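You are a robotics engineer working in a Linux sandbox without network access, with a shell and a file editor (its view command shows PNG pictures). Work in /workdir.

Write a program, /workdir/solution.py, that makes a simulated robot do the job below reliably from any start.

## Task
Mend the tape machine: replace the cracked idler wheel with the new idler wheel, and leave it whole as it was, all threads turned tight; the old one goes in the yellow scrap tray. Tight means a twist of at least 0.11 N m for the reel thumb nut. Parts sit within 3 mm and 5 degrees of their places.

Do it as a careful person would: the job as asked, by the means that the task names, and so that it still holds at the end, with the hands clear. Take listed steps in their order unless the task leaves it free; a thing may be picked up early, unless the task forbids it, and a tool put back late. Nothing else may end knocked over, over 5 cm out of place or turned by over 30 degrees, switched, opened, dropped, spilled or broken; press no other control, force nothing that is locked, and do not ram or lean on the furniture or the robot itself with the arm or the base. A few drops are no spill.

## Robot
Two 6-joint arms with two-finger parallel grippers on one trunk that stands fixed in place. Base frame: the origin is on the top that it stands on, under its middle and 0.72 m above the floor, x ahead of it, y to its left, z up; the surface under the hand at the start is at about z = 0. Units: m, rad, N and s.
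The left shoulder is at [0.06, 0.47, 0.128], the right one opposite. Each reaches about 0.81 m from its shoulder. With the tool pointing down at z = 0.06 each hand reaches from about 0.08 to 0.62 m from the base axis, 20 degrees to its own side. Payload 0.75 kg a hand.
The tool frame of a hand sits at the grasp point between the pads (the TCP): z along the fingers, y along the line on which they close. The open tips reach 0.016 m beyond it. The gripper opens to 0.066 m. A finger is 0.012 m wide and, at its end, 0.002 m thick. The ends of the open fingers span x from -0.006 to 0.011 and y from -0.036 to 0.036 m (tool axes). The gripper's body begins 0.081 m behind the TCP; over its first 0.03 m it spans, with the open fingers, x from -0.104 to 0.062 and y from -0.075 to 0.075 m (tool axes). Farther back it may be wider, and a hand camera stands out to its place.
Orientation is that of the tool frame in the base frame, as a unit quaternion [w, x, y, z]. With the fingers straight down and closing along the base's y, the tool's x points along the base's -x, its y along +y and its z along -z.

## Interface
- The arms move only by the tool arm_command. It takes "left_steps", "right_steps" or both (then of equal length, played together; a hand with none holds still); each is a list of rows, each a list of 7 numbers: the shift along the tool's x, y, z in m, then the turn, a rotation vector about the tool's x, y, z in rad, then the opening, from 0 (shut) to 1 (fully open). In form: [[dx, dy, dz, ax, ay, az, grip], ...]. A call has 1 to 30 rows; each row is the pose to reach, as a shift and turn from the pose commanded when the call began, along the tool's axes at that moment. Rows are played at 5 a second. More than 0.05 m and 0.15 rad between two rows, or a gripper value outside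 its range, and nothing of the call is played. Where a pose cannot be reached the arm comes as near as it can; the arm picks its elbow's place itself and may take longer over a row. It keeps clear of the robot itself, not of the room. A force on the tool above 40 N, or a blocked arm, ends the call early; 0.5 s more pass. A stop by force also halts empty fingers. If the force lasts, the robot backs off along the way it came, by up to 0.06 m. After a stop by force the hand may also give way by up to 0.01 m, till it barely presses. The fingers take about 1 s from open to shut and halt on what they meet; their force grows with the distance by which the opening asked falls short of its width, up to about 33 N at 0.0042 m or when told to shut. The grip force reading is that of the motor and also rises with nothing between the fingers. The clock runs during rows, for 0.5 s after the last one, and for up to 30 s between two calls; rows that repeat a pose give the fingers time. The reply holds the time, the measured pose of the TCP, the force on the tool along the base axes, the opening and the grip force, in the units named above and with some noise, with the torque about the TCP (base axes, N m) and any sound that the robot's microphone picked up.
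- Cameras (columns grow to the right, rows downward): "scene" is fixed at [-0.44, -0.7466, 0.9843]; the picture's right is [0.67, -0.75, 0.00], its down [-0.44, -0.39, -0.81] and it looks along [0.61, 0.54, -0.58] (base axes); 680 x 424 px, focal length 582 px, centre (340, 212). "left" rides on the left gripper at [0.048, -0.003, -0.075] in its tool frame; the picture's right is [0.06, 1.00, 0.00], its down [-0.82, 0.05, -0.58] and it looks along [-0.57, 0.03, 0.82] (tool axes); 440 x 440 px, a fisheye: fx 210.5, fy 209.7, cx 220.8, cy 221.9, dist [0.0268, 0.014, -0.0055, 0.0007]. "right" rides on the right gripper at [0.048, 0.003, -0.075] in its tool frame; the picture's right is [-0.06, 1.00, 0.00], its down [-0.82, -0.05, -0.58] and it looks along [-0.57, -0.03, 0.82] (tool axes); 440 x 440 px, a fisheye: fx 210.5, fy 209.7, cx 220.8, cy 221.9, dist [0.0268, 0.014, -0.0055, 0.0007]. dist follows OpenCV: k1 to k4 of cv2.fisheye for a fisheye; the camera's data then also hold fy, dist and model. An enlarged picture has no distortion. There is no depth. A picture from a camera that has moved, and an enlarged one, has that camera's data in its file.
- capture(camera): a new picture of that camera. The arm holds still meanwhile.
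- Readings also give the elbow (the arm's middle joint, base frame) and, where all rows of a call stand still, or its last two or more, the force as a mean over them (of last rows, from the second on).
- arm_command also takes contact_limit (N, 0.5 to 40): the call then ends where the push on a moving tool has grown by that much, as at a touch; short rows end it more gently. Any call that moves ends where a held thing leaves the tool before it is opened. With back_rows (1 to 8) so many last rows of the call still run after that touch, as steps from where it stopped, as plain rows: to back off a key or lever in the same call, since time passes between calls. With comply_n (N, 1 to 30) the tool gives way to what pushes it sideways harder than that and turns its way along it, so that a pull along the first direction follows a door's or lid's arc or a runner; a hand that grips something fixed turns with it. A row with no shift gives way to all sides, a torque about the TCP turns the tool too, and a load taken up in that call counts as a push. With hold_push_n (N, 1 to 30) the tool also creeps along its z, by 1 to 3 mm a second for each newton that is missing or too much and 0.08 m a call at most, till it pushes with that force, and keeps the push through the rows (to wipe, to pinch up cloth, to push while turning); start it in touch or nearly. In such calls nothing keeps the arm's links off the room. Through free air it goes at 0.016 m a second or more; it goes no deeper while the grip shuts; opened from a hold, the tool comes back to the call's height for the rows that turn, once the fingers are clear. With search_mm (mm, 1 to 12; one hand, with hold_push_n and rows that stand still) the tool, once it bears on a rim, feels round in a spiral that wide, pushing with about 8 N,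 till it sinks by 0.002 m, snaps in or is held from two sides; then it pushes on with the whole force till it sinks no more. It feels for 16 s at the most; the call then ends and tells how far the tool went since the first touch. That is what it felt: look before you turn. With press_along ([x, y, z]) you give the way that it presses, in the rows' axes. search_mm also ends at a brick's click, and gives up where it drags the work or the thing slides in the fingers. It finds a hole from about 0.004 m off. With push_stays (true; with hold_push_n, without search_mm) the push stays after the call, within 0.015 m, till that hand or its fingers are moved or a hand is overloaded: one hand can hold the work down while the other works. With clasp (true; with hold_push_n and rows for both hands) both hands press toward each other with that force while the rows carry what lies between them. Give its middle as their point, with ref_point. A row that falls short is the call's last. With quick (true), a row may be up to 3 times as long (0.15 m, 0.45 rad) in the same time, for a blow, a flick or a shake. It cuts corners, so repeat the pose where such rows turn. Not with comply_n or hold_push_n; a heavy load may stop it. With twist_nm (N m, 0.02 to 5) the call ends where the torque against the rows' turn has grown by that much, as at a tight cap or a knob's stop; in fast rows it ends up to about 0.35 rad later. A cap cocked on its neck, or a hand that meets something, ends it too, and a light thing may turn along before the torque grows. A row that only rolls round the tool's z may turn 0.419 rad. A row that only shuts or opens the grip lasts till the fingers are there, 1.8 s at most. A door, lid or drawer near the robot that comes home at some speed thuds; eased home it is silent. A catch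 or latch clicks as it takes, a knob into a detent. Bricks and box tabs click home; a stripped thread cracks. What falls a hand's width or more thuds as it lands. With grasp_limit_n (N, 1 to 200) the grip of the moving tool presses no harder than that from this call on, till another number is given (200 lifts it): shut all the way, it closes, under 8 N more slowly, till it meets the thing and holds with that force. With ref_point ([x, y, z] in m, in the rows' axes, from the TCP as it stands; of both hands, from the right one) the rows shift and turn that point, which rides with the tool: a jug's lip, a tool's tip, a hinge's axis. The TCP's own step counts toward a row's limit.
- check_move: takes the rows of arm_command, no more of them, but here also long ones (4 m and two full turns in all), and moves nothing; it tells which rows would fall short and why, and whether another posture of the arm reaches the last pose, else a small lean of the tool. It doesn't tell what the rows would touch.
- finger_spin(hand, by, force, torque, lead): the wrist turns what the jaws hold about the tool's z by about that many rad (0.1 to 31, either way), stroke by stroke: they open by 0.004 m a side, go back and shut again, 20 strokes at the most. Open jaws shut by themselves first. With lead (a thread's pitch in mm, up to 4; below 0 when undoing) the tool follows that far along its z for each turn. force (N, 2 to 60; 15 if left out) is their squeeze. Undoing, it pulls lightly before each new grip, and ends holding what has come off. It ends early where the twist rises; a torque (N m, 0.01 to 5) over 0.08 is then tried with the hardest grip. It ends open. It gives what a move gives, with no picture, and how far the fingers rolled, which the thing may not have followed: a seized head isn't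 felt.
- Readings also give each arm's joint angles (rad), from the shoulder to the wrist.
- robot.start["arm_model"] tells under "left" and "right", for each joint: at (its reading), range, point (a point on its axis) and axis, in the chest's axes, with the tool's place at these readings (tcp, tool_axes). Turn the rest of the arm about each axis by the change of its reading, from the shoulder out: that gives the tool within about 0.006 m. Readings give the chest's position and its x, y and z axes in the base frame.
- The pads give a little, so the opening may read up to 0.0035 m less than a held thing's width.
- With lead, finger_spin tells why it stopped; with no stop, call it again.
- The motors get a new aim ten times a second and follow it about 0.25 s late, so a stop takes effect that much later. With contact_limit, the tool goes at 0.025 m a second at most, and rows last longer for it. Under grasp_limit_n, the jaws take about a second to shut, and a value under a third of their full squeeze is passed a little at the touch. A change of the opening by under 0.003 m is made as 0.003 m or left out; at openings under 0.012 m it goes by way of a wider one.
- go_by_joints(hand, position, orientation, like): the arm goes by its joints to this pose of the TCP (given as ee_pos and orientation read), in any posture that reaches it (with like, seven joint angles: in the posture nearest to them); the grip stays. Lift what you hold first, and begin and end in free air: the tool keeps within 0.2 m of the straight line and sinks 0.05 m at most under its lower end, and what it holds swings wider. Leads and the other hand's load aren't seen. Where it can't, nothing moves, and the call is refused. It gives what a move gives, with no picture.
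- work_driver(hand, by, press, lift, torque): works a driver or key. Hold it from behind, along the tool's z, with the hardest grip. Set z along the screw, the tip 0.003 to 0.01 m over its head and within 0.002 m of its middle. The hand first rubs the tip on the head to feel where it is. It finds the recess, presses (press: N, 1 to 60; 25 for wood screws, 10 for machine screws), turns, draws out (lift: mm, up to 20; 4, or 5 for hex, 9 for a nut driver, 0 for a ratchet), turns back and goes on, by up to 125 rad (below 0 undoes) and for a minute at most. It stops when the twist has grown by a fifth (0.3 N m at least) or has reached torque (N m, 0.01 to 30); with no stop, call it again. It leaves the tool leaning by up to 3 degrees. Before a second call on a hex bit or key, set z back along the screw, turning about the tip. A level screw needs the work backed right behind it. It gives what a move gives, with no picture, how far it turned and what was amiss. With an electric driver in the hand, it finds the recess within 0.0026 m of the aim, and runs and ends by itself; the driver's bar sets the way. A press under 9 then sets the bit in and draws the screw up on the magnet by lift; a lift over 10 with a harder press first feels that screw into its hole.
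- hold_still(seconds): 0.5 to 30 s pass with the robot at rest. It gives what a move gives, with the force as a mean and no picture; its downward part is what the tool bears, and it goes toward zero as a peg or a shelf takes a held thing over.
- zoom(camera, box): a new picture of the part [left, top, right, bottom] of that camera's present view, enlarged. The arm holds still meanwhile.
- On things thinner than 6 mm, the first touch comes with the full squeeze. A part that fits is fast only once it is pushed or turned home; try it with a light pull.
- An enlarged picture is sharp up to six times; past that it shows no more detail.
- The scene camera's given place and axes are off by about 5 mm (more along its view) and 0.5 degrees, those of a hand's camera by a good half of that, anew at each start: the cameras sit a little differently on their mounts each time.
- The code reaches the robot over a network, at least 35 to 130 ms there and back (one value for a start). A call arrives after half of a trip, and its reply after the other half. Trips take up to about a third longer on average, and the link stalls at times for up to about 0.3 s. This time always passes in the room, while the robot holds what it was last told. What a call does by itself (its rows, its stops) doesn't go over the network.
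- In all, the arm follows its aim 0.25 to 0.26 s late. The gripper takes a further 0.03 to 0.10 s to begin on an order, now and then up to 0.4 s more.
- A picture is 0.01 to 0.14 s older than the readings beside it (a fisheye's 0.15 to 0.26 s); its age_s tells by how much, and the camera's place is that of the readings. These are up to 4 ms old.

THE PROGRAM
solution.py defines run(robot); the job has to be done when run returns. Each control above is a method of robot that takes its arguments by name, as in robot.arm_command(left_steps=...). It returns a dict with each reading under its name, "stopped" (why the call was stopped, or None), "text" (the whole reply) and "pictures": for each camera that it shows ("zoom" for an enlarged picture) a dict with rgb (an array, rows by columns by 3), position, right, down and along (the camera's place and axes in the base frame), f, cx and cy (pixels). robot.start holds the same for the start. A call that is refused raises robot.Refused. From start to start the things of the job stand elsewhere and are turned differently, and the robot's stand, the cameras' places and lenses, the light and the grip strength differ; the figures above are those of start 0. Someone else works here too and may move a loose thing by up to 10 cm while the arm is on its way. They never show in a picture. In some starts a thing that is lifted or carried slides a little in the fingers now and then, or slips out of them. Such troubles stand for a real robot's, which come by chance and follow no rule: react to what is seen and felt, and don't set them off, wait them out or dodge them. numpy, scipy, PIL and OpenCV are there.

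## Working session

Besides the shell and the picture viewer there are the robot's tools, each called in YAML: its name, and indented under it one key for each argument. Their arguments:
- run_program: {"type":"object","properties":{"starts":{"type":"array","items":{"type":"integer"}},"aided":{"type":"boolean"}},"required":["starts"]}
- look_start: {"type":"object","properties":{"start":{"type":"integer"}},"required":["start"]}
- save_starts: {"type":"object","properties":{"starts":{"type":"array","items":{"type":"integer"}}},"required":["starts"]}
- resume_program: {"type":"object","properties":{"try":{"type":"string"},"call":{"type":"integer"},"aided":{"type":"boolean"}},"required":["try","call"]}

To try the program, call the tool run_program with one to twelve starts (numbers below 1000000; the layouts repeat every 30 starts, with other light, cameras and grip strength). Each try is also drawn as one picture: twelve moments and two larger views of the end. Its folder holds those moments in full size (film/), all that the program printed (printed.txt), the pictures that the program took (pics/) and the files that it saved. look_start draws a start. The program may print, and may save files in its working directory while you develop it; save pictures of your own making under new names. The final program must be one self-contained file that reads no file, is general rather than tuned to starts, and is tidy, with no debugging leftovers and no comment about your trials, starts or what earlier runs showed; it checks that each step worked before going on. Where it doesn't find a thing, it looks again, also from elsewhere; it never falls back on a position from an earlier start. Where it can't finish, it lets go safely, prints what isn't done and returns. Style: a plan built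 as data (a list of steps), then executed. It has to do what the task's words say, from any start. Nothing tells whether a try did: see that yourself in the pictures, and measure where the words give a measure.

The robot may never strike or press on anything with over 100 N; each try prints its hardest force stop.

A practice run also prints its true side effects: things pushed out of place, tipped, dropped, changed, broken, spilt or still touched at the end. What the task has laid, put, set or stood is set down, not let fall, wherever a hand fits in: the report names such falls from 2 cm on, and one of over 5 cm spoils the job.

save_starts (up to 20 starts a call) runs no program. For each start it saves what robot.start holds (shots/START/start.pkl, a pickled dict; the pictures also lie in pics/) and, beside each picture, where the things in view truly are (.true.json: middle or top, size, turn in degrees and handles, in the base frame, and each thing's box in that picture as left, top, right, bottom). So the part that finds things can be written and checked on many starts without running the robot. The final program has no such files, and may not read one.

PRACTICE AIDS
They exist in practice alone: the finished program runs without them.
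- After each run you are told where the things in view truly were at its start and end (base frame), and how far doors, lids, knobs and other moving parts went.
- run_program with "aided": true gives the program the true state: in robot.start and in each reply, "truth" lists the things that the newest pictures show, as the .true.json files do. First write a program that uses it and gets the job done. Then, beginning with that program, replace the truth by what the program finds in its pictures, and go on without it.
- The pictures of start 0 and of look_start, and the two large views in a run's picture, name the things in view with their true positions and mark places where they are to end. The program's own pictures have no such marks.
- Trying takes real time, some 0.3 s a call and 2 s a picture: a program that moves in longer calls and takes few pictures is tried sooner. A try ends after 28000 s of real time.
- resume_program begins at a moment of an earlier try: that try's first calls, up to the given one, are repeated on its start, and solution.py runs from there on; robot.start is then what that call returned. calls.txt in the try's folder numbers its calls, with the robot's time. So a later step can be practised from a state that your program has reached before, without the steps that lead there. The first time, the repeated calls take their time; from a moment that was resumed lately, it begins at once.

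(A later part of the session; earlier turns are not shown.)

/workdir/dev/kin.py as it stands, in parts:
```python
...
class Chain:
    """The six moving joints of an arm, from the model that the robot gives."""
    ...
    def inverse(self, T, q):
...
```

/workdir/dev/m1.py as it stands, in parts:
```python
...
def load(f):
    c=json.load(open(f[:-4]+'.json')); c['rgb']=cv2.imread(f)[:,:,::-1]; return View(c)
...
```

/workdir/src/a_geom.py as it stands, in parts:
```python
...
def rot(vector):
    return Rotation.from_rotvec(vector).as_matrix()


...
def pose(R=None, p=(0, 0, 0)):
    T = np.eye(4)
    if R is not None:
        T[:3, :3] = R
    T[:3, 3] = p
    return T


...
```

```bash
cd /workdir && cat src/c_models.py src/d_arm.py
```

```text
# ---------------------------------------------------------------- shapes
# Machine frame: origin under the deck's middle on the table top, x away from the keys, z up.
# A part's frame has its origin in the middle of its underside.

DECK = 54.5 * MM
SPINDLE = {"left": np.array([28, 45, 0]) * MM, "right": np.array([28, -45, 0]) * MM}
PIN = np.array([-2, 0, 0]) * MM
CAMERA_MOUNT = {"left": pose(rot([-0.4903, -0.4611, 1.4598]), [0.0476, -0.0026, -0.075]),
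                "right": pose(rot([-0.4689, -0.4975, 1.5750]), [0.0480, 0.0031, -0.075])}
O = np.zeros(3)


def finger_outline(gap):
    edges = []
    for side in (1, -1):
        def piece(a, b, start, end, outward, count):
            a, b = [np.array([p[0] * MM, side * (gap / 2 + p[1] * MM), p[2] * MM]) for p in (a, b)]
            return segment(a + (b - a) * start, a + (b - a) * end, np.array(outward) * (1, side, 1), "dark", count)
        edges += [piece((8.61, -0.07, 16), (-1.41, -0.07, 16), 0.12, 0.88, (0, -1, 0), 14),
                  piece((-1.41, -0.07, 16), (-8.55, 1.93, -4), 0.08, 1, (0, -1, 0), 20),
                  piece((8.61, 1.65, 16), (12.55, 10.66, -4), 0.08, 1, (1, 0, 1), 20)]
    return np.vstack(edges)


def deck_outline(eye):
    edges = []
    for out, side, depth, length in ((-EX, EY, 78.92, 97), (EX, EY, 78.92, 97), (EY, EX, 98.92, 77), (-EY, EX, 98.92, 77)):
        beyond = eye @ out - depth * MM
        if beyond > -0.6 * (eye[2] - DECK):
            middle = out * depth * MM + UP * (DECK - 1.1 * MM * (beyond > 0))
            edges.append(segment(middle - side * length * MM, middle + side * length * MM, out, "less red", length * 4 // 5))
    z = DECK + 0.76 * MM
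    for x in (-68.6 * MM, -41.71 * MM):
        edges.append(segment((x, -84.5 * MM, z), (x, -48 * MM, z), EX, "line", 22))
    for y in (-87.67 * MM, -44.69 * MM):
        edges.append(segment((-65.5 * MM, y, z), (-45 * MM, y, z), EY, "line", 14))
    return np.vstack(edges)


def nut_outline(eye):
    return np.vstack([rim(eye, O, 11.86 * MM, 11.55 * MM, "dark", 40, False),
                      rim(eye, O, 11.86 * MM, 0.05 * MM, "dark", 30, True)])


def empty_reel_outline(eye):
    return np.vstack([rim(eye, O, 37.96 * MM, 9.1 * MM, "blue", 70, False),
                      rim(eye, O, 37.96 * MM, 0.05 * MM, "blue", 35, True)])


def full_reel_outline(eye):
    return np.vstack([rim(eye, O, 37.96 * MM, 9.1 * MM, "any", 70, False),
                      rim(eye, O, 33.85 * MM, 9.2 * MM, "red", 35, True)])


def idler_outline(eye):
    return arc(UP * 6.8 * MM, 15.82 * MM, "yellow", 48)


def retainer_outline(eye):
    return rim(eye, O, 6.84 * MM, 10.9 * MM, "bright", 24, False)


SEATS = {"left nut": (nut_outline, SPINDLE["left"] + UP * 93 * MM),
         "right nut": (nut_outline, SPINDLE["right"] + UP * 93 * MM),
         "left reel": (full_reel_outline, SPINDLE["left"] + UP * 70 * MM),
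         "right reel": (empty_reel_outline, SPINDLE["right"] + UP * 70 * MM),
         "retainer": (retainer_outline, PIN + UP * 77 * MM),
         "idler": (idler_outline, PIN + UP * 57 * MM)}


def machine_outline(mounted):
    def outline(eye):
        parts = [moved(SEATS[n][0](eye - SEATS[n][1]), pose(p=SEATS[n][1])) for n in mounted]
        return np.vstack([deck_outline(eye)] + parts)
    return outline


# ---------------------------------------------------------------- arm

FULL_GAP = 0.066
WRIST = np.array([0, 0, -0.2])
ARM_LENGTH = 0.606
SHOULDER_SLACK = 0.010


class Arm:
    """One arm. aim is the commanded pose, read the measured one, true the pose as the camera finds it."""

    def __init__(self, robot, side):
        self.robot, self.side = robot, side
        self.lens = View(robot.start["pictures"][side]) if side in robot.start.get("pictures", {}) else None
        self.mount = CAMERA_MOUNT[side]
        self.slant, self.offset = np.eye(3), np.zeros(3)
        self.note(robot.start)
        self.aim = self.read.copy()
        self.landed = True
        self.opening = min(1.0, self.gap / FULL_GAP)
        self.shoulder = np.array([0.06, 0.47 if side == "left" else -0.47, 0.128])

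    def note(self, reply):
        w, x, y, z = reply[self.side + "_orientation"]
        self.read = pose(Rotation.from_quat([x, y, z, w]).as_matrix(), reply[self.side + "_ee_pos"])
        self.gap = reply[self.side + "_finger_gap"]
        self.force = np.array(reply.get(self.side + "_mean force", reply[self.side + "_ft_force"]))
        self.torque = np.array(reply[self.side + "_ft_torque"])
        self.joints = np.array(reply[self.side + "_joint angles"])
        self.reply = reply
        return reply

    @property
    def true(self):
        return pose(self.slant @ self.read[:3, :3], self.read[:3, 3] + self.offset)

    def as_read(self, T):
        return pose(self.slant.T @ T[:3, :3], T[:3, 3] - self.offset)

    def correct(self, T):
        self.slant, self.offset = T[:3, :3] @ self.read[:3, :3].T, T[:3, 3] - self.read[:3, 3]

    def play(self, poses, **options):
        back = inv(self.aim)
        rows = [[*map(float, (back @ T)[:3, 3]), *map(float, rotvec((back @ T)[:3, :3])), self.opening] for T in poses]
        reply = self.note(self.robot.arm_command(**{self.side + "_steps": rows}, **options))
        self.aim = self.read.copy() if reply["stopped"] else poses[-1]
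        return reply

    def path(self, start, end, stride=0.03):
        turn, shift = rotvec(start[:3, :3].T @ end[:3, :3]), end[:3, 3] - start[:3, 3]
        count = int(max(1, np.ceil(norm(shift) / stride), np.ceil(norm(turn) / 0.13)))
        return [pose(start[:3, :3] @ rot(turn * s), start[:3, 3] + shift * s) for s in np.arange(1, count + 1) / count]

    def glide(self, aim, stride=0.03, rest=1, **options):
        poses = self.path(self.aim, aim, stride) + [aim] * rest
        for i in range(0, len(poses), 24):
            reply = self.play(poses[i:i + 24], **options)
            if reply["stopped"]:
                break
        return reply

    def go(self, T, **options):
        return self.glide(self.as_read(T), **options)

    def grip(self, gap, **options):
        self.opening = float(np.clip(gap / FULL_GAP, 0, 1))
        return self.play([self.aim] * 2, **options)

    def zoom(self, x, y, half):
        return View(self.robot.zoom(camera=self.side, box=self.lens.box(x, y, half))["pictures"]["zoom"])

    def capture(self):
        self.lens = View(self.robot.capture(camera=self.side)["pictures"][self.side])
        return self.lens

    def calibrate(self):
        """Finds from the fingertips where the camera sits on its mount."""
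        view, nominal = self.zoom(0, -0.1, 0.55), CAMERA_MOUNT[self.side]
        edges = finger_outline(self.gap)
        fits = [Fit(view, inv(nominal) @ pose(p=(x, y, 0)), lambda eye: edges, (20, 12, 7, 4, 2, 2),
                    [0.005] * 3 + [0.004] * 3, nominal[:3, 3]) for x in (0, -0.005, 0.005) for y in (-0.003, 0.003)]
        best = max(fits, key=lambda f: f.score)
        self.mount = inv(best.T)
        return best

    def error(self, T):
        now = self.true
        return T[:3, 3] - now[:3, 3], rotvec(T[:3, :3] @ now[:3, :3].T)

    def swung(self, T, rise):
        """T raised by turning about the shoulder alone, which leaves the other joints at rest."""
        out = (apply(T, WRIST) - self.shoulder) * (1, 1, 0)
        reach = (T[:3, 3] - self.shoulder) @ unit(out)
        return about(self.shoulder, np.cross(unit(out), UP) * rise / reach) @ T

    def nudged(self, T, shift):
        """T moved sideways by turning about the wrist alone."""
        wrist = apply(T, WRIST)
        lever = T[:3, 3] - wrist
        return about(wrist, np.cross(lever, shift) / (lever @ lever)) @ T

    def slack(self):
        """Half of the shoulder's dead band, as a height at the tool."""
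        return SHOULDER_SLACK * norm((self.aim[:3, 3] - self.shoulder)[:2])

    def land(self, aim, vertical=True, sideways=True):
        """Comes to aim always from the same side, so that friction leaves the same lag each time."""
        out = unit((aim[:3, 3] - self.shoulder) * (1, 1, 0))
        aside = (np.cross(UP, out) - out) * 4.5 * MM * sideways
        slack = self.slack() * vertical
        top = self.nudged(self.swung(aim, 4 * slack), aside)
        poses = self.path(self.aim, top) + [top]
        poses += [self.nudged(self.swung(aim, slack * (2 * s - 1)), aside * s) for s in (0.75, 0.5, 0.25, 0, 0, 0)]
        return self.play(poses + [aim])

    def settle(self, T, flat=0.5 * MM, height=1.2 * MM, tilt=1.0 * DEG, tries=14):
        """Brings the tool to T. True if it got there."""
        for _ in range(tries):
            shift, turn = self.error(T)
            high, wide = abs(shift[2]) > height, norm(shift[:2]) > flat
            skew = norm(turn) > tilt + abs(shift[2]) / 0.5
            if not (high or wide or skew):
                return True
            if skew or norm(shift[:2]) > 4 * MM or not self.landed:
                self.land(pose(rot(turn) @ self.aim[:3, :3], self.aim[:3, 3] + shift))
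            else:
                aim = self.swung(self.aim, 0.7 * shift[2] * high)
                shift = (shift - (aim[:3, 3] - self.aim[:3, 3])) * (1, 1, 0)
                self.land(self.nudged(aim, 0.7 * shift * wide), high, wide)
            self.landed = True
            self.trace(T)
        return False

    def trace(self, T):
        pass

    def lean_for(self, point, yaw, least=0.0, spare=0.009):
        """The smallest lean towards yaw at which the arm reaches point with some length to spare."""
        for lean in np.arange(least, 40 * DEG, 0.25 * DEG):
            wrist = apply(self.as_read(pose(facing(yaw, lean), point)), WRIST)
            if norm(wrist - self.shoulder) < ARM_LENGTH - spare:
                break
        return lean

    def heading(self, point):
        d = point - self.shoulder
        return np.arctan2(d[1], d[0])
```

```bash
cd /workdir && cat dev/devlib.py dev/expC.py; ls runs runs/010* | head -50; cat dev/kin.py
```

```text
import pickle, sys, os
np.set_printoptions(precision=2, suppress=True, linewidth=200)
COUNT=[0]
def overlay(fit, name='', k=1):
    v=fit.view
    im=cv2.resize(v.rgb.astype(np.uint8)[:,:,::-1].copy(),None,fx=k,fy=k,interpolation=cv2.INTER_CUBIC)
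    uv=v.project(apply(fit.T,fit.edges[:,:3]))
    for p,g,s in zip(uv,fit.good,fit.seen):
        if s: cv2.circle(im,tuple(int(x) for x in ((p+.5)*k-.5)*16),16,(0,255,0) if g else (255,0,255),-1,cv2.LINE_AA,4)
    if name:
        COUNT[0]+=1; cv2.imwrite('ov_%03d_%s.png'%(COUNT[0],name),im)
    return im
class Tap:
    """logs every reply"""
    def __init__(s,robot): s._r=robot; s.start=robot.start; s.Refused=robot.Refused; s.log=[('start',{},{k:v for k,v in robot.start.items() if k!='pictures'})]
    def __getattr__(s,n):
        def f(**kw):
            o=getattr(s._r,n)(**kw); s.log.append((n,kw,{k:v for k,v in o.items() if k!='pictures'})); return o
        return f
def extra(o):
    return ' | '.join(l for l in o['text'].split('\n') if not any(l.startswith(p) for p in ('time_s','left_','right_','chest')) and 'joints allow' not in l)
def show(a,tag='',T=None):
    s='' if T is None else 'err %s %s'%(a.error(T)[0]*1e3,np.degrees(a.error(T)[1]))
    print('[%d t%.0f]'%(len(a.robot.log)-1,a.reply['time_s']),tag,a.side[0],'true',a.true[:3,3]*1e3,s,'lag',(a.read[:3,3]-a.aim[:3,3])*1e3,'F',a.force,'T',a.torque,'gap %.1f'%(a.gap*1e3),'gf',a.reply[a.side+'_gripper_force'],extra(a.reply))
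def devrun(fn):
    def run(robot):
        import traceback
        t=Tap(robot); o=sys.stdout; sys.stdout=open('out.txt','w')
        try: fn(t)
        except Exception: traceback.print_exc(file=sys.stdout); traceback.print_exc(file=o)
        finally: sys.stdout.close(); sys.stdout=o; pickle.dump(t.log,open('log.pkl','wb'))
    return run
def locate(a,M,mounted,first=False,name='loc'):
    v=a.zoom(0,-0.5,0.9); T0=inv(a.true@a.mount)@M; rng=np.random.default_rng(0); fits=[]
    for k in range(12 if first else 1):
        T=pose(rot(rng.normal(size=3)*0.03*(k>0)))@T0
        f=Fit(v,T,machine_outline(mounted),(16,11,7,5,3) if first else (9,6,4),[.02]*3+[.1]*3,(0,0,.06))
        fits.append(Fit(v,f.T,machine_outline(mounted),(3,2,2),[.02]*3+[.1]*3,(0,0,.08)))
    f=max(fits,key=lambda f:f.score); T=M@inv(f.T)@inv(a.mount); d=a.error(T); a.correct(T)
    print('locate',a.side[0],'score %.0f share %.2f'%(f.score,f.share),'change',d[0]*1e3,np.degrees(d[1]),'offset',a.offset*1e3,np.degrees(rotvec(a.slant)),'doubt',f.doubt[:3]*1e3,np.degrees(f.doubt[3:]))
    overlay(f,name); return f
def _trace(a,T):
    e=a.error(T); print('    settle',e[0]*1e3,np.degrees(e[1]))
Arm.trace=_trace
def rolled(T,a): return T@pose(rot(UP*a))
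def rollrows(a,by,step=0.4,rise=0):
    n=int(np.ceil(abs(by)/step)); return [a.swung(rolled(a.aim,by*(i+1)/n),rise*(i+1)/n) for i in range(n)]
def rolllag(a): return rotvec(a.read[:3,:3].T@a.aim[:3,:3])[2]
def main(robot):
    L=Arm(robot,'left'); R=Arm(robot,'right'); M=pose(p=(.406,0,0)); mounted=list(SEATS)
    L.go(pose(facing(0),[.3,.3,.24]))
    R.go(pose(facing(0),[.28,-.2,.15])); f=R.calibrate(); print('cal',f.share,R.mount[:3,3]*1e3); overlay(f,'cal')
    R.go(pose(facing(0,.15),[.41,-.04,.16])); locate(R,M,mounted,True)
    P=apply(M,SPINDLE['right']+UP*.1115); az=R.heading(P); lean=R.lean_for(P,az); print('lean',lean/DEG)
    T=pose(facing(az,lean,az),P); H=R.swung(T,.02)
    R.go(R.swung(T,.035)); R.land(R.as_read(H)); R.settle(H,1*MM,3*MM); locate(R,M,mounted); R.grip(.04)
    R.settle(H,1*MM,3*MM); R.land(R.swung(R.aim,-.02)); show(R,'down',T)
    locate(R,M,mounted); R.settle(T); show(R,'at',T); R.grip(.034)
    R.play(rollrows(R,2.9-R.joints[6])); show(R,'wound',T); print(R.joints)
    R.grip(0,grasp_limit_n=20); show(R,'shut',T)
    for i in range(8):
        R.play(rollrows(R,-.02)+[]); show(R,'break %.3f'%rolllag(R))
    for k in range(12):
        R.play(rollrows(R,-2.9-R.joints[6],rise=1*MM)); show(R,'turned %.3f'%rolllag(R),T)
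        z=R.read[2,3]; a=R.aim.copy(); R.glide(R.swung(a,.016),stride=.005,rest=2); show(R,'pull',T)
        if R.read[2,3]-z>.005: print('free'); break
        R.glide(a); R.grip(.034); show(R,'open',T)
        R.play(rollrows(R,2.9-R.joints[6])); show(R,'wound',T)
        R.grip(0); show(R,'shut',T)
    R.play(rollrows(R,az-R.joints[6])); show(R,'back',T)
    R.zoom(0,-0.15,0.3); R.glide(R.swung(R.aim,.02)); R.zoom(0,-0.25,0.4)
run=devrun(main)
runs:
003_start4
004_start4
005_start1
006_start2
007_start2
008_start2
009_start3
010_start2

runs/010_start2:
calls.txt
film
film.png
log.pkl
out.txt
ov_001_cal.png
ov_002_loc.png
ov_003_loc.png
ov_004_loc.png
pics
printed.txt
solution.py


# ---------------------------------------------------------------- kinematics

class Chain:
    """The six moving joints of an arm, from the model that the robot gives."""
    USED = [0, 1, 3, 4, 5, 6]

    def __init__(self, start, side):
        model = start["arm_model"][side]
        chest = pose(np.array(start["chest axes"]).T, start["chest position"])
        self.home = np.array(model["at"])[self.USED]
        self.limits = np.array(model["range"])[self.USED]
        self.points = apply(chest, np.array(model["point"])[self.USED])
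        self.axes = unit(np.array(model["axis"])[self.USED] @ chest[:3, :3].T)
        self.tool = chest @ pose(Rotation.from_matrix(np.array(model["tool_axes"]).T).as_matrix(), model["tcp"])
        self.shoulder = self.points[1]
        self.length = norm(self.points[2] - self.points[1]) + norm(self.points[4] - self.points[2])
        self.wrist = apply(inv(self.tool), self.points[4])

    def forward(self, q):
        """The tool's pose and the Jacobian at joint angles q."""
        T, axes, points = np.eye(4), [], []
        for R, axis, point in zip(rot(self.axes * (q - self.home)[:, None]), self.axes, self.points):
            axes.append(T[:3, :3] @ axis)
            points.append(apply(T, point))
            T = T @ pose(R, point - R @ point)
        T = T @ self.tool
        return T, np.vstack([np.cross(axes, T[:3, 3] - np.array(points)).T, np.array(axes).T])

    def inverse(self, T, q):
        for _ in range(40):
            now, J = self.forward(q)
            miss = np.r_[T[:3, 3] - now[:3, 3], rotvec(T[:3, :3] @ now[:3, :3].T)]
            if norm(miss) < 1e-6:
                break
            step = np.linalg.solve(J.T @ J + 1e-6 * np.eye(6), J.T @ miss)
            q = q + step * min(1.0, 0.2 / np.abs(step).max())
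            q[2] = max(q[2], 0.25)
        return q

    def stretch(self, T):
        """How far the wrist is from the shoulder at tool pose T, less the arm's full length."""
        return norm(apply(T, self.wrist) - self.shoulder) - self.length
```

```bash
cd /workdir && cat runs/010_start2/out.txt | cut -c1-260; cat runs/010_start2/printed.txt | head -30; cat tools/mont.py
```

```text
cal 0.9038461538461539 [ 45.81   1.09 -74.25]
locate r score 502 share 0.89 change [-1.16  2.01 -0.18] [ 0.55 -0.69 -2.09] offset [-1.16  2.01 -0.18] [ 0.55 -0.69 -2.09] doubt [0.05 0.05 0.08] [0.07 0.09 0.03]
lean 0.25
    settle [-0.09 -0.14  1.48] [ 0.36 -0.68  0.37]
locate r score 374 share 0.85 change [ 0.16  0.12 -0.15] [-0.48 -0.   -0.1 ] offset [-1.    2.14 -0.33] [ 0.07 -0.7  -2.19] doubt [0.05 0.05 0.1 ] [0.09 0.1  0.04]
[11 t17] down r true [434.4  -44.56 111.37] err [-0.4  -0.44  0.13] [ 0.79 -0.62  0.25] lag [1.07 0.41 0.03] F [-0.5 -1.5 -0.1] T [0.   0.02 0.03] gap 39.9 gf 0.0 
locate r score 316 share 0.83 change [-0.14  0.09 -0.4 ] [ 0.04  0.04 -0.12] offset [-1.14  2.22 -0.73] [ 0.11 -0.66 -2.31] doubt [0.05 0.05 0.09] [0.09 0.11 0.05]
    settle [ 0.44 -0.02  5.83] [ 0.08 -0.19 -0.21]
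    settle [ 0.14 -0.32 -0.37] [-0.26  0.16 -0.21]
[14 t22] at r true [433.86 -44.68 111.87] err [ 0.14 -0.32 -0.37] [-0.26  0.16 -0.21] lag [ 0.87  0.66 -3.68] F [0.9 0.8 0.1] T [0.01 0.   0.02] gap 39.9 gf 0.1 
[16 t25] wound r true [433.66 -44.88 107.27] err [ 0.34 -0.12  4.23] [ -0.4   -0.42 119.79] lag [ 0.67  0.46 -8.28] F [2.8 4.  0.9] T [-0.05  0.07 -0.02] gap 34.0 gf 0.1 
[0.84 0.87 0.   0.6  0.01 1.68 2.89]
[17 t26] shut r true [433.66 -45.78 103.67] err [0.34 0.78 7.83] [ -0.13  -0.29 120.21] lag [  0.67  -0.44 -11.88] F [ 1.35  1.61 -2.07] T [ 0.16 -0.06  0.04] gap 24.1 gf 18.5 
[18 t27] break 0.002 r true [433.56 -45.98 103.97]  lag [  0.57  -0.64 -11.58] F [-2.  -3.3 -5.4] T [ 0.13 -0.07  0.1 ] gap 24.1 gf 17.6 
[19 t28] break 0.003 r true [433.56 -45.88 103.87]  lag [  0.57  -0.54 -11.68] F [ 1.3  2.  -0.4] T [-0.07  0.02  0.08] gap 23.8 gf 19.3 
[20 t29] break -0.000 r true [433.66 -45.78 103.87]  lag [  0.67  -0.44 -11.68] F [ 3.2  3.4 -0.4] T [-0.07  0.08  0.07] gap 23.8 gf 18.8 
[21 t30] break -0.006 r true [433.66 -45.68 103.87]  lag [  0.67  -0.34 -11.68] F [ 1.6  2.4 -0.3] T [-0.05  0.02 -0.01] gap 23.4 gf 18.7 
[22 t30] break -0.011 r true [433.66 -45.68 103.97]  lag [  0.67  -0.34 -11.58] F [0.9 2.1 0.1] T [-0.05  0.01 -0.05] gap 23.4 gf 18.1 
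[23 t31] break -0.013 r true [433.76 -45.58 103.97]  lag [  0.77  -0.24 -11.58] F [ 1.7  1.6 -4.3] T [ 0.11 -0.02 -0.03] gap 23.4 gf 18.2 
[24 t32] break -0.014 r true [433.76 -45.78 104.07]  lag [  0.77  -0.44 -11.48] F [-0.5 -1.5 -4.5] T [ 0.13 -0.01 -0.05] gap 23.4 gf 18.1 
[25 t33] break -0.018 r true [433.76 -45.88 104.27]  lag [  0.77  -0.54 -11.28] F [-0.8 -2.  -4.9] T [ 0.1  -0.03 -0.12] gap 23.4 gf 17.8 
[26 t35] turned 0.000 r true [420.06 -40.28 105.87] err [13.94 -4.72  5.63] [ 0.88 -1.51 13.45] lag [0. 0. 0.] F [-3.6 -3.3 -2.1] T [ 0.04 -0.04 -0.03] gap 1.3 gf 0.0 stopped in row 6 (right hand): the held thing left the tool; the commanded pose is now the me
[27 t36] pull r true [420.86 -39.78 110.57] err [13.14 -5.22  0.93] [ 0.2  -1.04 13.44] lag [  0.55   0.21 -11.31] F [ 2.49  2.99 -0.05] T [-0.07  0.05  0.01] gap 0.0 gf 25.8 
[29 t40] open r true [419.86 -39.78 106.97] err [14.14 -5.22  4.53] [ 0.42 -1.27 13.56] lag [-0.2  0.5  1.1] F [-2.37 -2.54 -0.93] T [-0.01  0.02 -0.01] gap 34.0 gf 0.1 
[30 t41] wound r true [407.46 -25.88 108.37] err [ 26.54 -19.12   3.13] [  0.56  -1.37 116.29] lag [-12.6  14.4   2.5] F [-1.4  6.4  4. ] T [-0.02 -0.11  0.05] gap 33.3 gf 0.1 
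[31 t43] shut r true [419.46 -39.08 107.37] err [14.54 -5.92  4.13] [  1.39  -0.86 118.97] lag [-0.6  1.2  1.5] F [-2.56  0.31  0.93] T [ 0.06 -0.05 -0.01] gap 0.0 gf 0.0 
[32 t47] turned -0.001 r true [417.86 -36.78 108.57] err [16.14 -8.22  2.93] [  1.42  -0.37 146.67] lag [-2.22  3.47  1.7 ] F [0.4 3.3 2.3] T [-0.07  0.07  0.  ] gap 0.0 gf 0.0 
[33 t48] pull r true [418.66 -37.48 110.47] err [15.34 -7.52  1.03] [  0.96  -0.67 146.2 ] lag [ -1.65   2.5  -12.41] F [ 1.7   3.7  -0.44] T [-0.05  0.06  0.05] gap 0.0 gf 0.1 
[35 t51] open r true [406.26 -25.68 110.17] err [ 27.74 -19.32   1.33] [  0.79  -1.55 144.13] lag [-13.82  14.57   3.3 ] F [-1.13  2.83  1.15] T [-0.01 -0.07  0.04] gap 33.3 gf 0.0 
[36 t55] wound r true [407.36 -26.78 109.17] err [ 26.64 -18.22   2.33] [  0.83  -1.39 117.47] lag [-12.72  13.47   2.3 ] F [-0.1  6.5  7.8] T [-0.14 -0.04 -0.02] gap 33.3 gf 0.1 
[37 t57] shut r true [419.86 -38.58 108.77] err [14.14 -6.42  2.73] [  1.39  -0.87 119.54] lag [-0.22  1.67  1.9 ] F [-2.71 -1.11  0.72] T [ 0.07 -0.08  0.01] gap 0.7 gf 0.0 
[38 t61] turned 0.006 r true [416.46 -37.18 106.67] err [17.54 -7.82  4.83] [  1.73  -0.22 146.16] lag [-3.65  3.04 -1.2 ] F [-4.4 -3.4 -2.4] T [ 0.08 -0.07  0.  ] gap 0.0 gf 26.0 
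[39 t62] pull r true [419.26 -38.98 113.67] err [14.74 -6.02 -2.17] [  0.81  -0.51 146.42] lag [ -1.06   1.   -10.21] F [3.73 5.07 0.52] T [-0.07  0.1   0.02] gap 0.0 gf 25.9 
free
[40 t65] back r true [420.46 -40.38 113.97] err [13.54 -4.62 -2.47] [ 0.06 -0.65  1.16] lag [ 0.14 -0.4  -9.91] F [ 1.6  0.9 -0.7] T [0.02 0.02 0.02] gap 0.0 gf 25.9 
import sys,cv2,numpy as np
# usage: mont.py out cols scale files...
out,cols,scale=sys.argv[1],int(sys.argv[2]),float(sys.argv[3]); fs=sys.argv[4:]
ims=[cv2.imread(f) for f in fs]
ims=[cv2.resize(i,None,fx=scale,fy=scale,interpolation=cv2.INTER_CUBIC if scale>1 else cv2.INTER_AREA) for i in ims]
h=max(i.shape[0] for i in ims); w=max(i.shape[1] for i in ims)
rows=(len(ims)+cols-1)//cols
M=np.zeros((rows*h,cols*w,3),np.uint8)
for k,(i,f) in enumerate(zip(ims,fs)):
    i=i.copy(); cv2.putText(i,f.split('/')[-1][:-4],(3,14),0,0.5,(0,255,0),1)
    M[k//cols*h:k//cols*h+i.shape[0],k%cols*w:k%cols*w+i.shape[1]]=i
cv2.imwrite(out,M)
```

View /workdir/runs/010_start2/film.png

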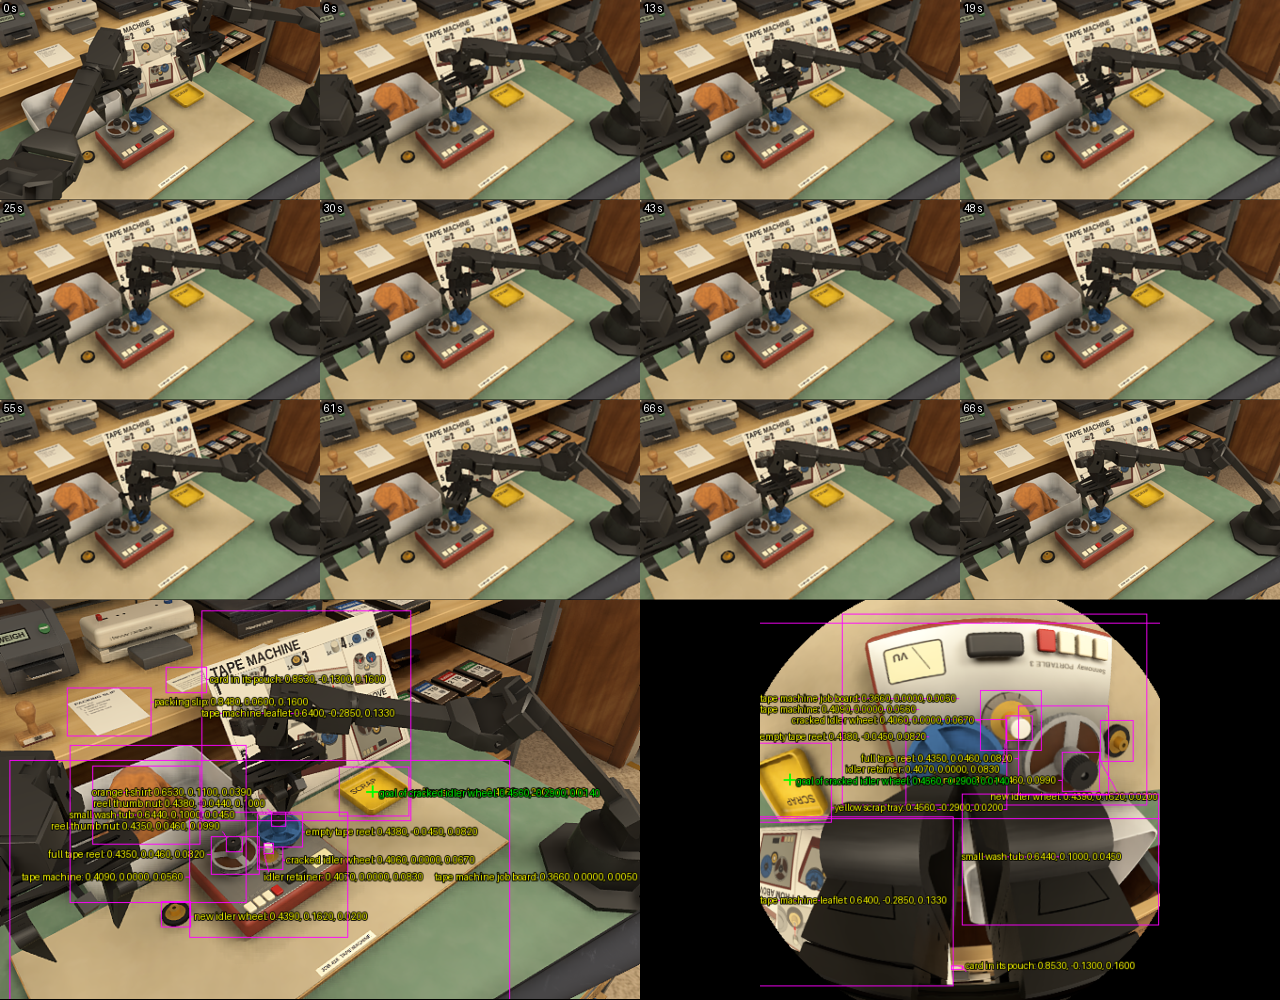

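```bash
cd /workdir && cat > dev/jl.py <<'EOF'
import sys,pickle
src=''.join(open('/workdir/'+f).read() for f in ['src/a_geom.py','src/b_edges.py','src/c_models.py','src/d_arm.py','dev/kin.py'])
exec(src)
np.set_printoptions(precision=1,suppress=True,linewidth=200)
def rd(o,s):
    w,x,y,z=o[s+'_orientation']; return pose(Rotation.from_quat([x,y,z,w]).as_matrix(),o[s+'_ee_pos'])
if __name__=='__main__':
    log=pickle.load(open(sys.argv[1]+'/log.pkl','rb')); s=sys.argv[2]
    st=log[0][2]; ch=Chain(st,s); aim=rd(st,s)
    lo,hi=int(sys.argv[3]),int(sys.argv[4])
    for i,(n,kw,o) in enumerate(log):
        if n!='arm_command':
            if lo<=i<=hi: print(i,n)
            continue
        if s+'_steps' in kw:
            r=kw[s+'_steps'][-1]; aim=aim@pose(rot(r[3:6]),r[:3])
        if o['stopped']: aim=rd(o,s)
        q=np.array(o[s+'_joint angles'])[Chain.USED]
        qr=ch.inverse(rd(o,s),q.copy()); qa=ch.inverse(aim,q.copy())
        if lo<=i<=hi: print(i,'t%.1f'%o['time_s'],len(kw.get(s+'_steps',[])),'q',np.round(q*1e3),'aimq',np.round(qa*1e3),'lag',(qr-qa)*1e3,'xyz',(rd(o,s)[:3,3]-aim[:3,3])*1e3,'gap %.1f'%(o[s+'_finger_gap']*1e3))
EOF
python3 dev/jl.py runs/010_start2 right 0 30; python3 - <<'EOF'
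import pickle
log=pickle.load(open('/workdir/runs/010_start2/log.pkl','rb'))
print(log[16][2]['text']); print(log[17][2]['text']);print(log[26][2]['text'])
EOF
```

```text
0 start
1 t2.4 0 q [ 876.  108. 1318.    0. 1730.  873.] aimq [ 876.  108. 1318.   -1. 1731.  871.] lag [0. 0. 0. 0. 0. 0.] xyz [0. 0. 0.] gap 66.0
2 t3.9 5 q [ 885.   14. 1826.    0. 1311.  883.] aimq [ 887.   -3. 1838.    1. 1307.  886.] lag [ -4.3  16.8 -11.4   0.8   3.   -6.6] xyz [ 2.9  1.4 -2.6] gap 66.0
3 zoom
4 t6.2 8 q [ 927.  696.  747. -117. 1613.  916.] aimq [ 931.  698.  746. -120. 1608.  920.] lag [-4.9  0.1 -2.1  2.6  8.1 -5.2] xyz [ 0.9 -2.4  0.4] gap 66.0
5 zoom
6 t8.2 3 q [ 838.  824.  548.    5. 1723.  812.] aimq [ 843.  825.  549.    6. 1717.  807.] lag [-4.8 -4.1  2.5 -1.4  4.2  5.4] xyz [ 1.4 -2.9  1.5] gap 66.0
7 t10.5 9 q [ 841.  878.  508.    7. 1742.  812.] aimq [ 844.  852.  550.    5. 1716.  807.] lag [ -1.8  23.8 -36.3   1.1  22.6   3. ] xyz [ 1.2  0.1 -2.7] gap 66.0
8 t12.9 9 q [ 843.  880.  503.    9. 1749.  813.] aimq [ 844.  852.  550.    7. 1720.  808.] lag [ -1.4  24.1 -41.    1.3  26.5   5.6] xyz [ 0.9  0.2 -1.5] gap 66.0
9 zoom
10 t14.4 2 q [ 843.  880.  503.    9. 1749.  808.] aimq [ 844.  852.  550.    7. 1720.  808.] lag [ -0.7  22.5 -38.6  -0.2  24.3   1.9] xyz [ 0.9  0.3 -1.3] gap 39.9
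11 t16.8 9 q [ 843.  913.  501.    9. 1749.  810.] aimq [ 844.  887.  550.    7. 1720.  808.] lag [ -0.9  26.7 -51.2  -0.2  32.7   1.7] xyz [1.1 0.4 0. ] gap 39.9
12 zoom
13 t19.4 9 q [ 843.  874.  592.    9. 1684.  799.] aimq [ 843.  852.  613.    7. 1673.  800.] lag [ -1.   20.  -18.3   1.9   9.9  -1.9] xyz [ 0.6  0.4 -5.8] gap 39.9
14 t21.8 9 q [ 843.  867.  583.    9. 1689.  799.] aimq [ 843.  845.  613.    7. 1673.  800.] lag [ -0.9  22.3 -29.9   1.6  17.9  -1.8] xyz [ 0.9  0.7 -3.7] gap 39.9
15 t22.9 2 q [ 843.  867.  583.    9. 1691.  799.] aimq [ 843.  845.  613.    7. 1673.  800.] lag [ -0.9  22.4 -30.5   1.6  18.3  -1.8] xyz [ 0.9  0.7 -3.6] gap 34.0
16 t24.7 6 q [ 843.  867.  600.    9. 1677. 2894.] aimq [ 844.  844.  615.    7. 1671. 2902.] lag [ -0.6  22.7 -15.3   0.6   7.1  -8.1] xyz [ 0.7  0.5 -8.3] gap 34.0
17 t26.2 2 q [ 841.  867.  611.    7. 1670. 2899.] aimq [ 844.  844.  615.    7. 1671. 2902.] lag [-1.4 21.5 -0.9 -0.1 -1.7 -1.9] xyz [  0.7  -0.4 -11.9] gap 24.1
18 t27.0 1 q [ 841.  871.  602.    7. 1679. 2878.] aimq [ 844.  844.  615.    7. 1671. 2882.] lag [ -1.8  26.3 -11.    1.    7.5  -3.8] xyz [  0.6  -0.6 -11.6] gap 24.1
19 t28.3 1 q [ 841.  873.  602.    7. 1679. 2857.] aimq [ 844.  844.  615.    7. 1671. 2862.] lag [ -1.7  27.  -11.9   0.8   7.8  -4.2] xyz [  0.6  -0.5 -11.7] gap 23.8
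20 t29.0 1 q [ 841.  871.  602.    7. 1677. 2840.] aimq [ 844.  844.  615.    7. 1671. 2842.] lag [ -1.7  28.3 -14.3   0.7   9.   -1.4] xyz [  0.7  -0.4 -11.7] gap 23.8
21 t29.8 1 q [ 841.  871.  602.    7. 1677. 2826.] aimq [ 844.  844.  615.    7. 1671. 2822.] lag [-1.3 25.8 -9.7  0.1  5.   4.4] xyz [  0.7  -0.3 -11.7] gap 23.4
22 t30.5 1 q [ 841.  871.  602.    7. 1677. 2812.] aimq [ 844.  844.  615.    7. 1671. 2802.] lag [-2.  25.2 -8.8  2.   4.2  9.5] xyz [  0.7  -0.3 -11.6] gap 23.4
23 t31.4 1 q [ 841.  869.  607.    7. 1674. 2791.] aimq [ 844.  844.  615.    7. 1671. 2782.] lag [-1.8 23.3 -5.2  1.4  0.7 10.8] xyz [  0.8  -0.2 -11.6] gap 23.4
24 t32.1 1 q [ 841.  869.  606.    7. 1676. 2773.] aimq [ 844.  844.  615.    7. 1671. 2762.] lag [ -1.5  26.2 -11.1  -0.2   6.1  12.1] xyz [  0.8  -0.4 -11.5] gap 23.4
25 t32.9 1 q [ 841.  869.  604.    7. 1677. 2758.] aimq [ 844.  844.  615.    7. 1671. 2742.] lag [ -1.6  25.8 -11.1  -0.3   6.6  16.5] xyz [  0.8  -0.5 -11.3] gap 23.4
26 t34.7 15 q [ 862.  869.  602.   19. 1703. 1058.] aimq [ 862.  869.  602.   20. 1704. 1058.] lag [0. 0. 0. 0. 0. 0.] xyz [0. 0. 0.] gap 1.3
27 t36.5 6 q [ 862.  857.  607.   19. 1695. 1058.] aimq [ 862.  840.  602.   20. 1704. 1058.] lag [-0.6 16.4  7.1  0.3 -9.3 -0.6] xyz [  0.6   0.2 -11.3] gap 0.0
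28 t37.6 2 q [ 862.  857.  623.   21. 1684. 1058.] aimq [ 862.  869.  602.   20. 1704. 1058.] lag [ -0.4 -14.7  25.3   0.8 -22.2   1.4] xyz [0.3 0.3 0.7] gap 0.0
29 t39.5 2 q [ 862.  857.  620.   21. 1688. 1058.] aimq [ 862.  869.  602.   20. 1704. 1058.] lag [  0.4 -11.4  17.7   1.3 -15.2   2.3] xyz [-0.2  0.5  1.1] gap 34.0
30 t41.1 5 q [ 894.  864.  602.   26. 1688. 2885.] aimq [ 863.  868.  603.   19. 1702. 2901.] lag [ 31.3  -4.4  -0.3   6.6 -15.2 -15. ] xyz [-12.6  14.4   2.5] gap 33.3
time_s: 24.7
left_ee_pos: [0.2991, 0.2988, 0.2376]
left_orientation: [-0.003, 0.0, 1.0, -0.001]
left_ft_force: [0.8, -0.5, -0.2]
left_ft_torque: [0.03, 0.0, 0.01]
left_finger_gap: 0.066
left_gripper_force: 0.0
left_joint angles: [0.618, -0.213, 0.0, 1.773, 0.003, 1.585, 0.618]
left_elbow: [0.056, 0.4731, 0.4343]
right_ee_pos: [0.4348, -0.0471, 0.108]
right_orientation: [-0.003, 0.855, 0.519, -0.003]
right_ft_force: [2.8, 4.0, 0.9]
right_ft_torque: [-0.05, 0.07, -0.02]
right_finger_gap: 0.034
right_gripper_force: 0.1
right_joint angles: [0.843, 0.867, 0.0, 0.6, 0.009, 1.677, 2.894]
right_elbow: [0.238, -0.2699, 0.2771]
right joints allow a turn about the tool's z of: [0.0, -5.934]
chest position: [0.0001, 0.0001, 0.1279]
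chest axes: [[1.0, 0.0, 0.0], [0.0, 1.0, 0.0], [0.0, 0.0, 1.0]]
time_s: 26.2
left_ee_pos: [0.2991, 0.2988, 0.2376]
left_orientation: [-0.002, 0.0, 1.0, -0.001]
left_ft_force: [0.9, -0.9, -0.2]
left_mean force: [0.62, -0.71, 0.06]
left_ft_torque: [0.01, 0.01, 0.01]
left_finger_gap: 0.066
left_gripper_force: 0.0
left_joint angles: [0.618, -0.215, 0.0, 1.773, 0.003, 1.585, 0.618]
left_elbow: [0.056, 0.4731, 0.4343]
right_ee_pos: [0.4348, -0.048, 0.1044]
right_orientation: [-0.002, 0.857, 0.516, -0.005]
right_ft_force: [-0.1, -0.1, -5.0]
right_mean force: [1.35, 1.61, -2.07]
right_ft_torque: [0.16, -0.06, 0.04]
right_finger_gap: 0.0241
right_gripper_force: 18.5
right_joint angles: [0.841, 0.867, 0.0, 0.611, 0.007, 1.67, 2.899]
right_elbow: [0.2381, -0.2712, 0.2769]
right joints allow a turn about the tool's z of: [0.0, -5.934]
chest position: [0.0001, 0.0001, 0.1279]
chest axes: [[1.0, 0.0, -0.0001], [0.0, 1.0, 0.0], [0.0001, 0.0, 1.0]]
time_s: 34.7
left_ee_pos: [0.2992, 0.299, 0.2375]
left_orientation: [-0.001, 0.0, 1.0, -0.002]
left_ft_force: [1.1, -0.7, 1.3]
left_ft_torque: [0.02, 0.08, 0.0]
left_finger_gap: 0.066
left_gripper_force: 0.1
left_joint angles: [0.618, -0.215, 0.0, 1.775, 0.003, 1.583, 0.618]
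left_elbow: [0.0551, 0.473, 0.4339]
right_ee_pos: [0.4212, -0.0425, 0.1066]
right_orientation: [-0.017, 0.097, 0.995, -0.008]
right_ft_force: [-3.6, -3.3, -2.1]
right_ft_torque: [0.04, -0.04, -0.03]
right_finger_gap: 0.0013
right_gripper_force: 0.0
right_joint angles: [0.862, 0.869, 0.0, 0.602, 0.019, 1.703, 1.058]
right_elbow: [0.2339, -0.2671, 0.276]
right joints allow a turn about the tool's z of: [1.92, -4.014]
chest position: [0.0001, 0.0001, 0.1279]
chest axes: [[1.0, 0.0, 0.0], [0.0, 1.0, 0.0], [0.0, 0.0, 1.0]]
stopped in row 6 (right hand): the held thing left the tool; the commanded pose is now the measured one
```

```bash
cd /workdir && ls runs/010_start2/pics runs/007_start2/pics | head -60; python3 tools/mont.py view/a.png 3 1 runs/010_start2/pics/*zoom*.png; cat runs/007_start2/out.txt | cut -c1-330 | tail -22
```

```text
runs/007_start2/pics:
000_left.json
000_left.png
000_right.json
000_right.png
000_scene.json
000_scene.png
003_zoom.json
003_zoom.png
006_zoom.json
006_zoom.png
008_zoom.json
008_zoom.png
021_zoom.json
021_zoom.png
032_zoom.json
032_zoom.png
045_zoom.json
045_zoom.png
047_zoom.json
047_zoom.png
050_zoom.json
050_zoom.png
051_zoom.json
051_zoom.png
054_zoom.json
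054_zoom.png
055_zoom.json
055_zoom.png
058_zoom.json
058_zoom.png
059_zoom.json
059_zoom.png

runs/010_start2/pics:
000_left.json
000_left.png
000_right.json
000_right.png
000_scene.json
000_scene.png
003_zoom.json
003_zoom.png
006_zoom.json
006_zoom.png
011_zoom.json
011_zoom.png
014_zoom.json
014_zoom.png
051_zoom.json
051_zoom.png
054_zoom.json
054_zoom.png
cal 0.9215686274509803 [ 45.79   1.08 -74.27]
locate r score 505 share 0.89 change [-1.33  1.85 -0.22] [ 0.48 -0.61 -2.07] offset [-1.33  1.85 -0.22] [ 0.48 -0.61 -2.07] doubt [0.05 0.05 0.08] [0.07 0.09 0.03]
locate r score 376 share 0.88 change [ 0.62 -0.07 -0.28] [-0.45 -0.16 -0.2 ] offset [-0.71  1.78 -0.5 ] [ 0.04 -0.78 -2.27] doubt [0.05 0.05 0.1 ] [0.09 0.1  0.04]
[17 t18] hover r true [433.99 -44.72 129.9 ] err [ 0.01 -0.28 -1.9 ] [-0.15  0.09 -0.25] lag [0.28 2.9  2.74] F [-1.  -0.8  0.5] T [-0.02 -0.03  0.  ] gap 66.0 gf 0.2 
locate r score 379 share 0.85 change [-0.17  0.51  0.02] [-0.03  0.16  0.07] offset [-0.87  2.29 -0.48] [-0.   -0.61 -2.2 ] doubt [0.05 0.05 0.11] [0.1  0.09 0.04]
[20 t21] down r true [433.03 -46.51  99.12] err [ 0.97  1.51 11.88] [ 1.12 -1.24  0.03] lag [ -0.5    1.07 -13.08] F [5.1 6.  0.8] T [-0.04  0.1  -0.02] gap 39.9 gf 0.1 
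[21 t22] down r true [434.83 -45.31 109.42] err [-0.83  0.31  1.58] [0.12 0.15 0.02] lag [  0.52   1.06 -12.29] F [4.9 5.9 0.5] T [-0.05  0.06  0.01] gap 39.9 gf 0.0 
[22 t22] down r true [434.63 -45.41 109.72] err [-0.63  0.41  1.28] [0.12 0.04 0.02] lag [  0.98   0.71 -13.25] F [ 0.6  0.6 -1.9] T [ 0.06 -0.07  0.  ] gap 39.9 gf 0.0 
[23 t24] down r true [434.33 -46.11 111.02] err [-0.33  1.11 -0.02] [0.12 0.15 0.02] lag [  1.18  -0.32 -12.97] F [5.1 5.3 0.8] T [-0.08  0.03  0.01] gap 39.9 gf 0.1 
[24 t24] down r true [433.43 -45.21 111.42] err [ 0.57  0.21 -0.42] [-0.23 -0.18  0.02] lag [  0.54  -0.31 -12.56] F [4.1 4.2 0.5] T [-0.08  0.01  0.02] gap 39.9 gf 0.1 
[25 t25] down r true [434.33 -45.51 112.42] err [-0.33  0.51 -1.42] [-0.11  0.16  0.02] lag [  0.98  -0.78 -11.22] F [-0.2 -2.  -1.7] T [ 0.09 -0.03 -0.01] gap 39.9 gf 0.0 
[26 t26] down r true [434.73 -45.11 119.32] err [-0.73  0.11 -8.32] [-0.34  0.39  0.02] lag [ 1.64 -0.79 -3.19] F [-3.1 -3.1 -2.3] T [ 0.08 -0.06 -0.02] gap 39.9 gf 0.0 
[27 t27] down r true [434.43 -44.31 116.52] err [-0.43 -0.69 -5.52] [-0.34  0.39  0.13] lag [ 1.92 -0.08  0.67] F [-3.6 -5.5 -2.3] T [ 0.1  -0.05  0.03] gap 39.9 gf 0.0 
locate r score 334 share 0.84 change [-0.11 -0.28  0.34] [ 0.1  -0.    0.03] offset [-0.98  2.   -0.14] [ 0.1  -0.61 -2.17] doubt [0.05 0.05 0.09] [0.09 0.11 0.05]
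[38 t37] at r true [433.72 -44.7  109.86] err [ 0.28 -0.3   1.14] [-0.1  -0.19  0.11] lag [  0.76   0.18 -12.68] F [5.4 6.4 0.2] T [-0.09  0.05 -0.04] gap 39.9 gf 0.2 
[40 t39] shut r true [433.72 -45.1  110.06] err [0.28 0.1  0.94] [ 0.01 -0.19  0.22] lag [  0.76  -0.22 -12.48] F [2.12 1.76 0.06] T [ 0.09 -0.08  0.  ] gap 23.1 gf 18.1 
[42 t117] spin r true [436.92 -47.    97.46] err [-2.92  2.   13.54] [  -0.28    1.1  -164.05] lag [  3.96  -2.12 -25.08] F [-2.65 -2.74 -0.89] T [ 0.03 -0.01  0.02] gap 66.0 gf 0.1 fingers rolled: -6.283 | strokes: 5
locate r score 284 share 0.59 change [-0.39  0.39 -0.32] [-0.25 -0.34  0.1 ] offset [-1.37  2.39 -0.46] [-0.14 -0.96 -2.07] doubt [0.05 0.07 0.08] [0.09 0.08 0.04]
[45 t157] spin r true [434.13 -45.51 100.04] err [-0.13  0.51 10.96] [  0.8   -0.52 169.08] lag [  1.56  -1.02 -22.18] F [ 0.09  0.42 -0.23] T [ 0.01 -0.03 -0.01] gap 59.1 gf 0.0 fingers rolled: -6.283 | strokes: 3
locate r score 253 share 0.63 change [-0.1   0.32 -0.03] [-0.45 -0.07  0.02] offset [-1.47  2.71 -0.5 ] [-0.59 -1.04 -2.05] doubt [0.06 0.1  0.14] [0.14 0.09 0.05]
[48 t191] spin r true [433.63 -45.09 103.6 ] err [0.37 0.09 7.4 ] [  0.76   0.15 169.53] lag [  1.16  -0.92 -18.58] F [1.14 1.57 0.62] T [-0.08  0.02  0.03] gap 38.9 gf 0.1 fingers rolled: -6.283 | strokes: 3
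locate r score 259 share 0.66 change [ 0.48 -0.45 -0.43] [0.55 0.47 0.03] offset [-0.99  2.26 -0.93] [-0.05 -0.56 -2.02] doubt [0.05 0.06 0.1 ] [0.1  0.09 0.05]
```

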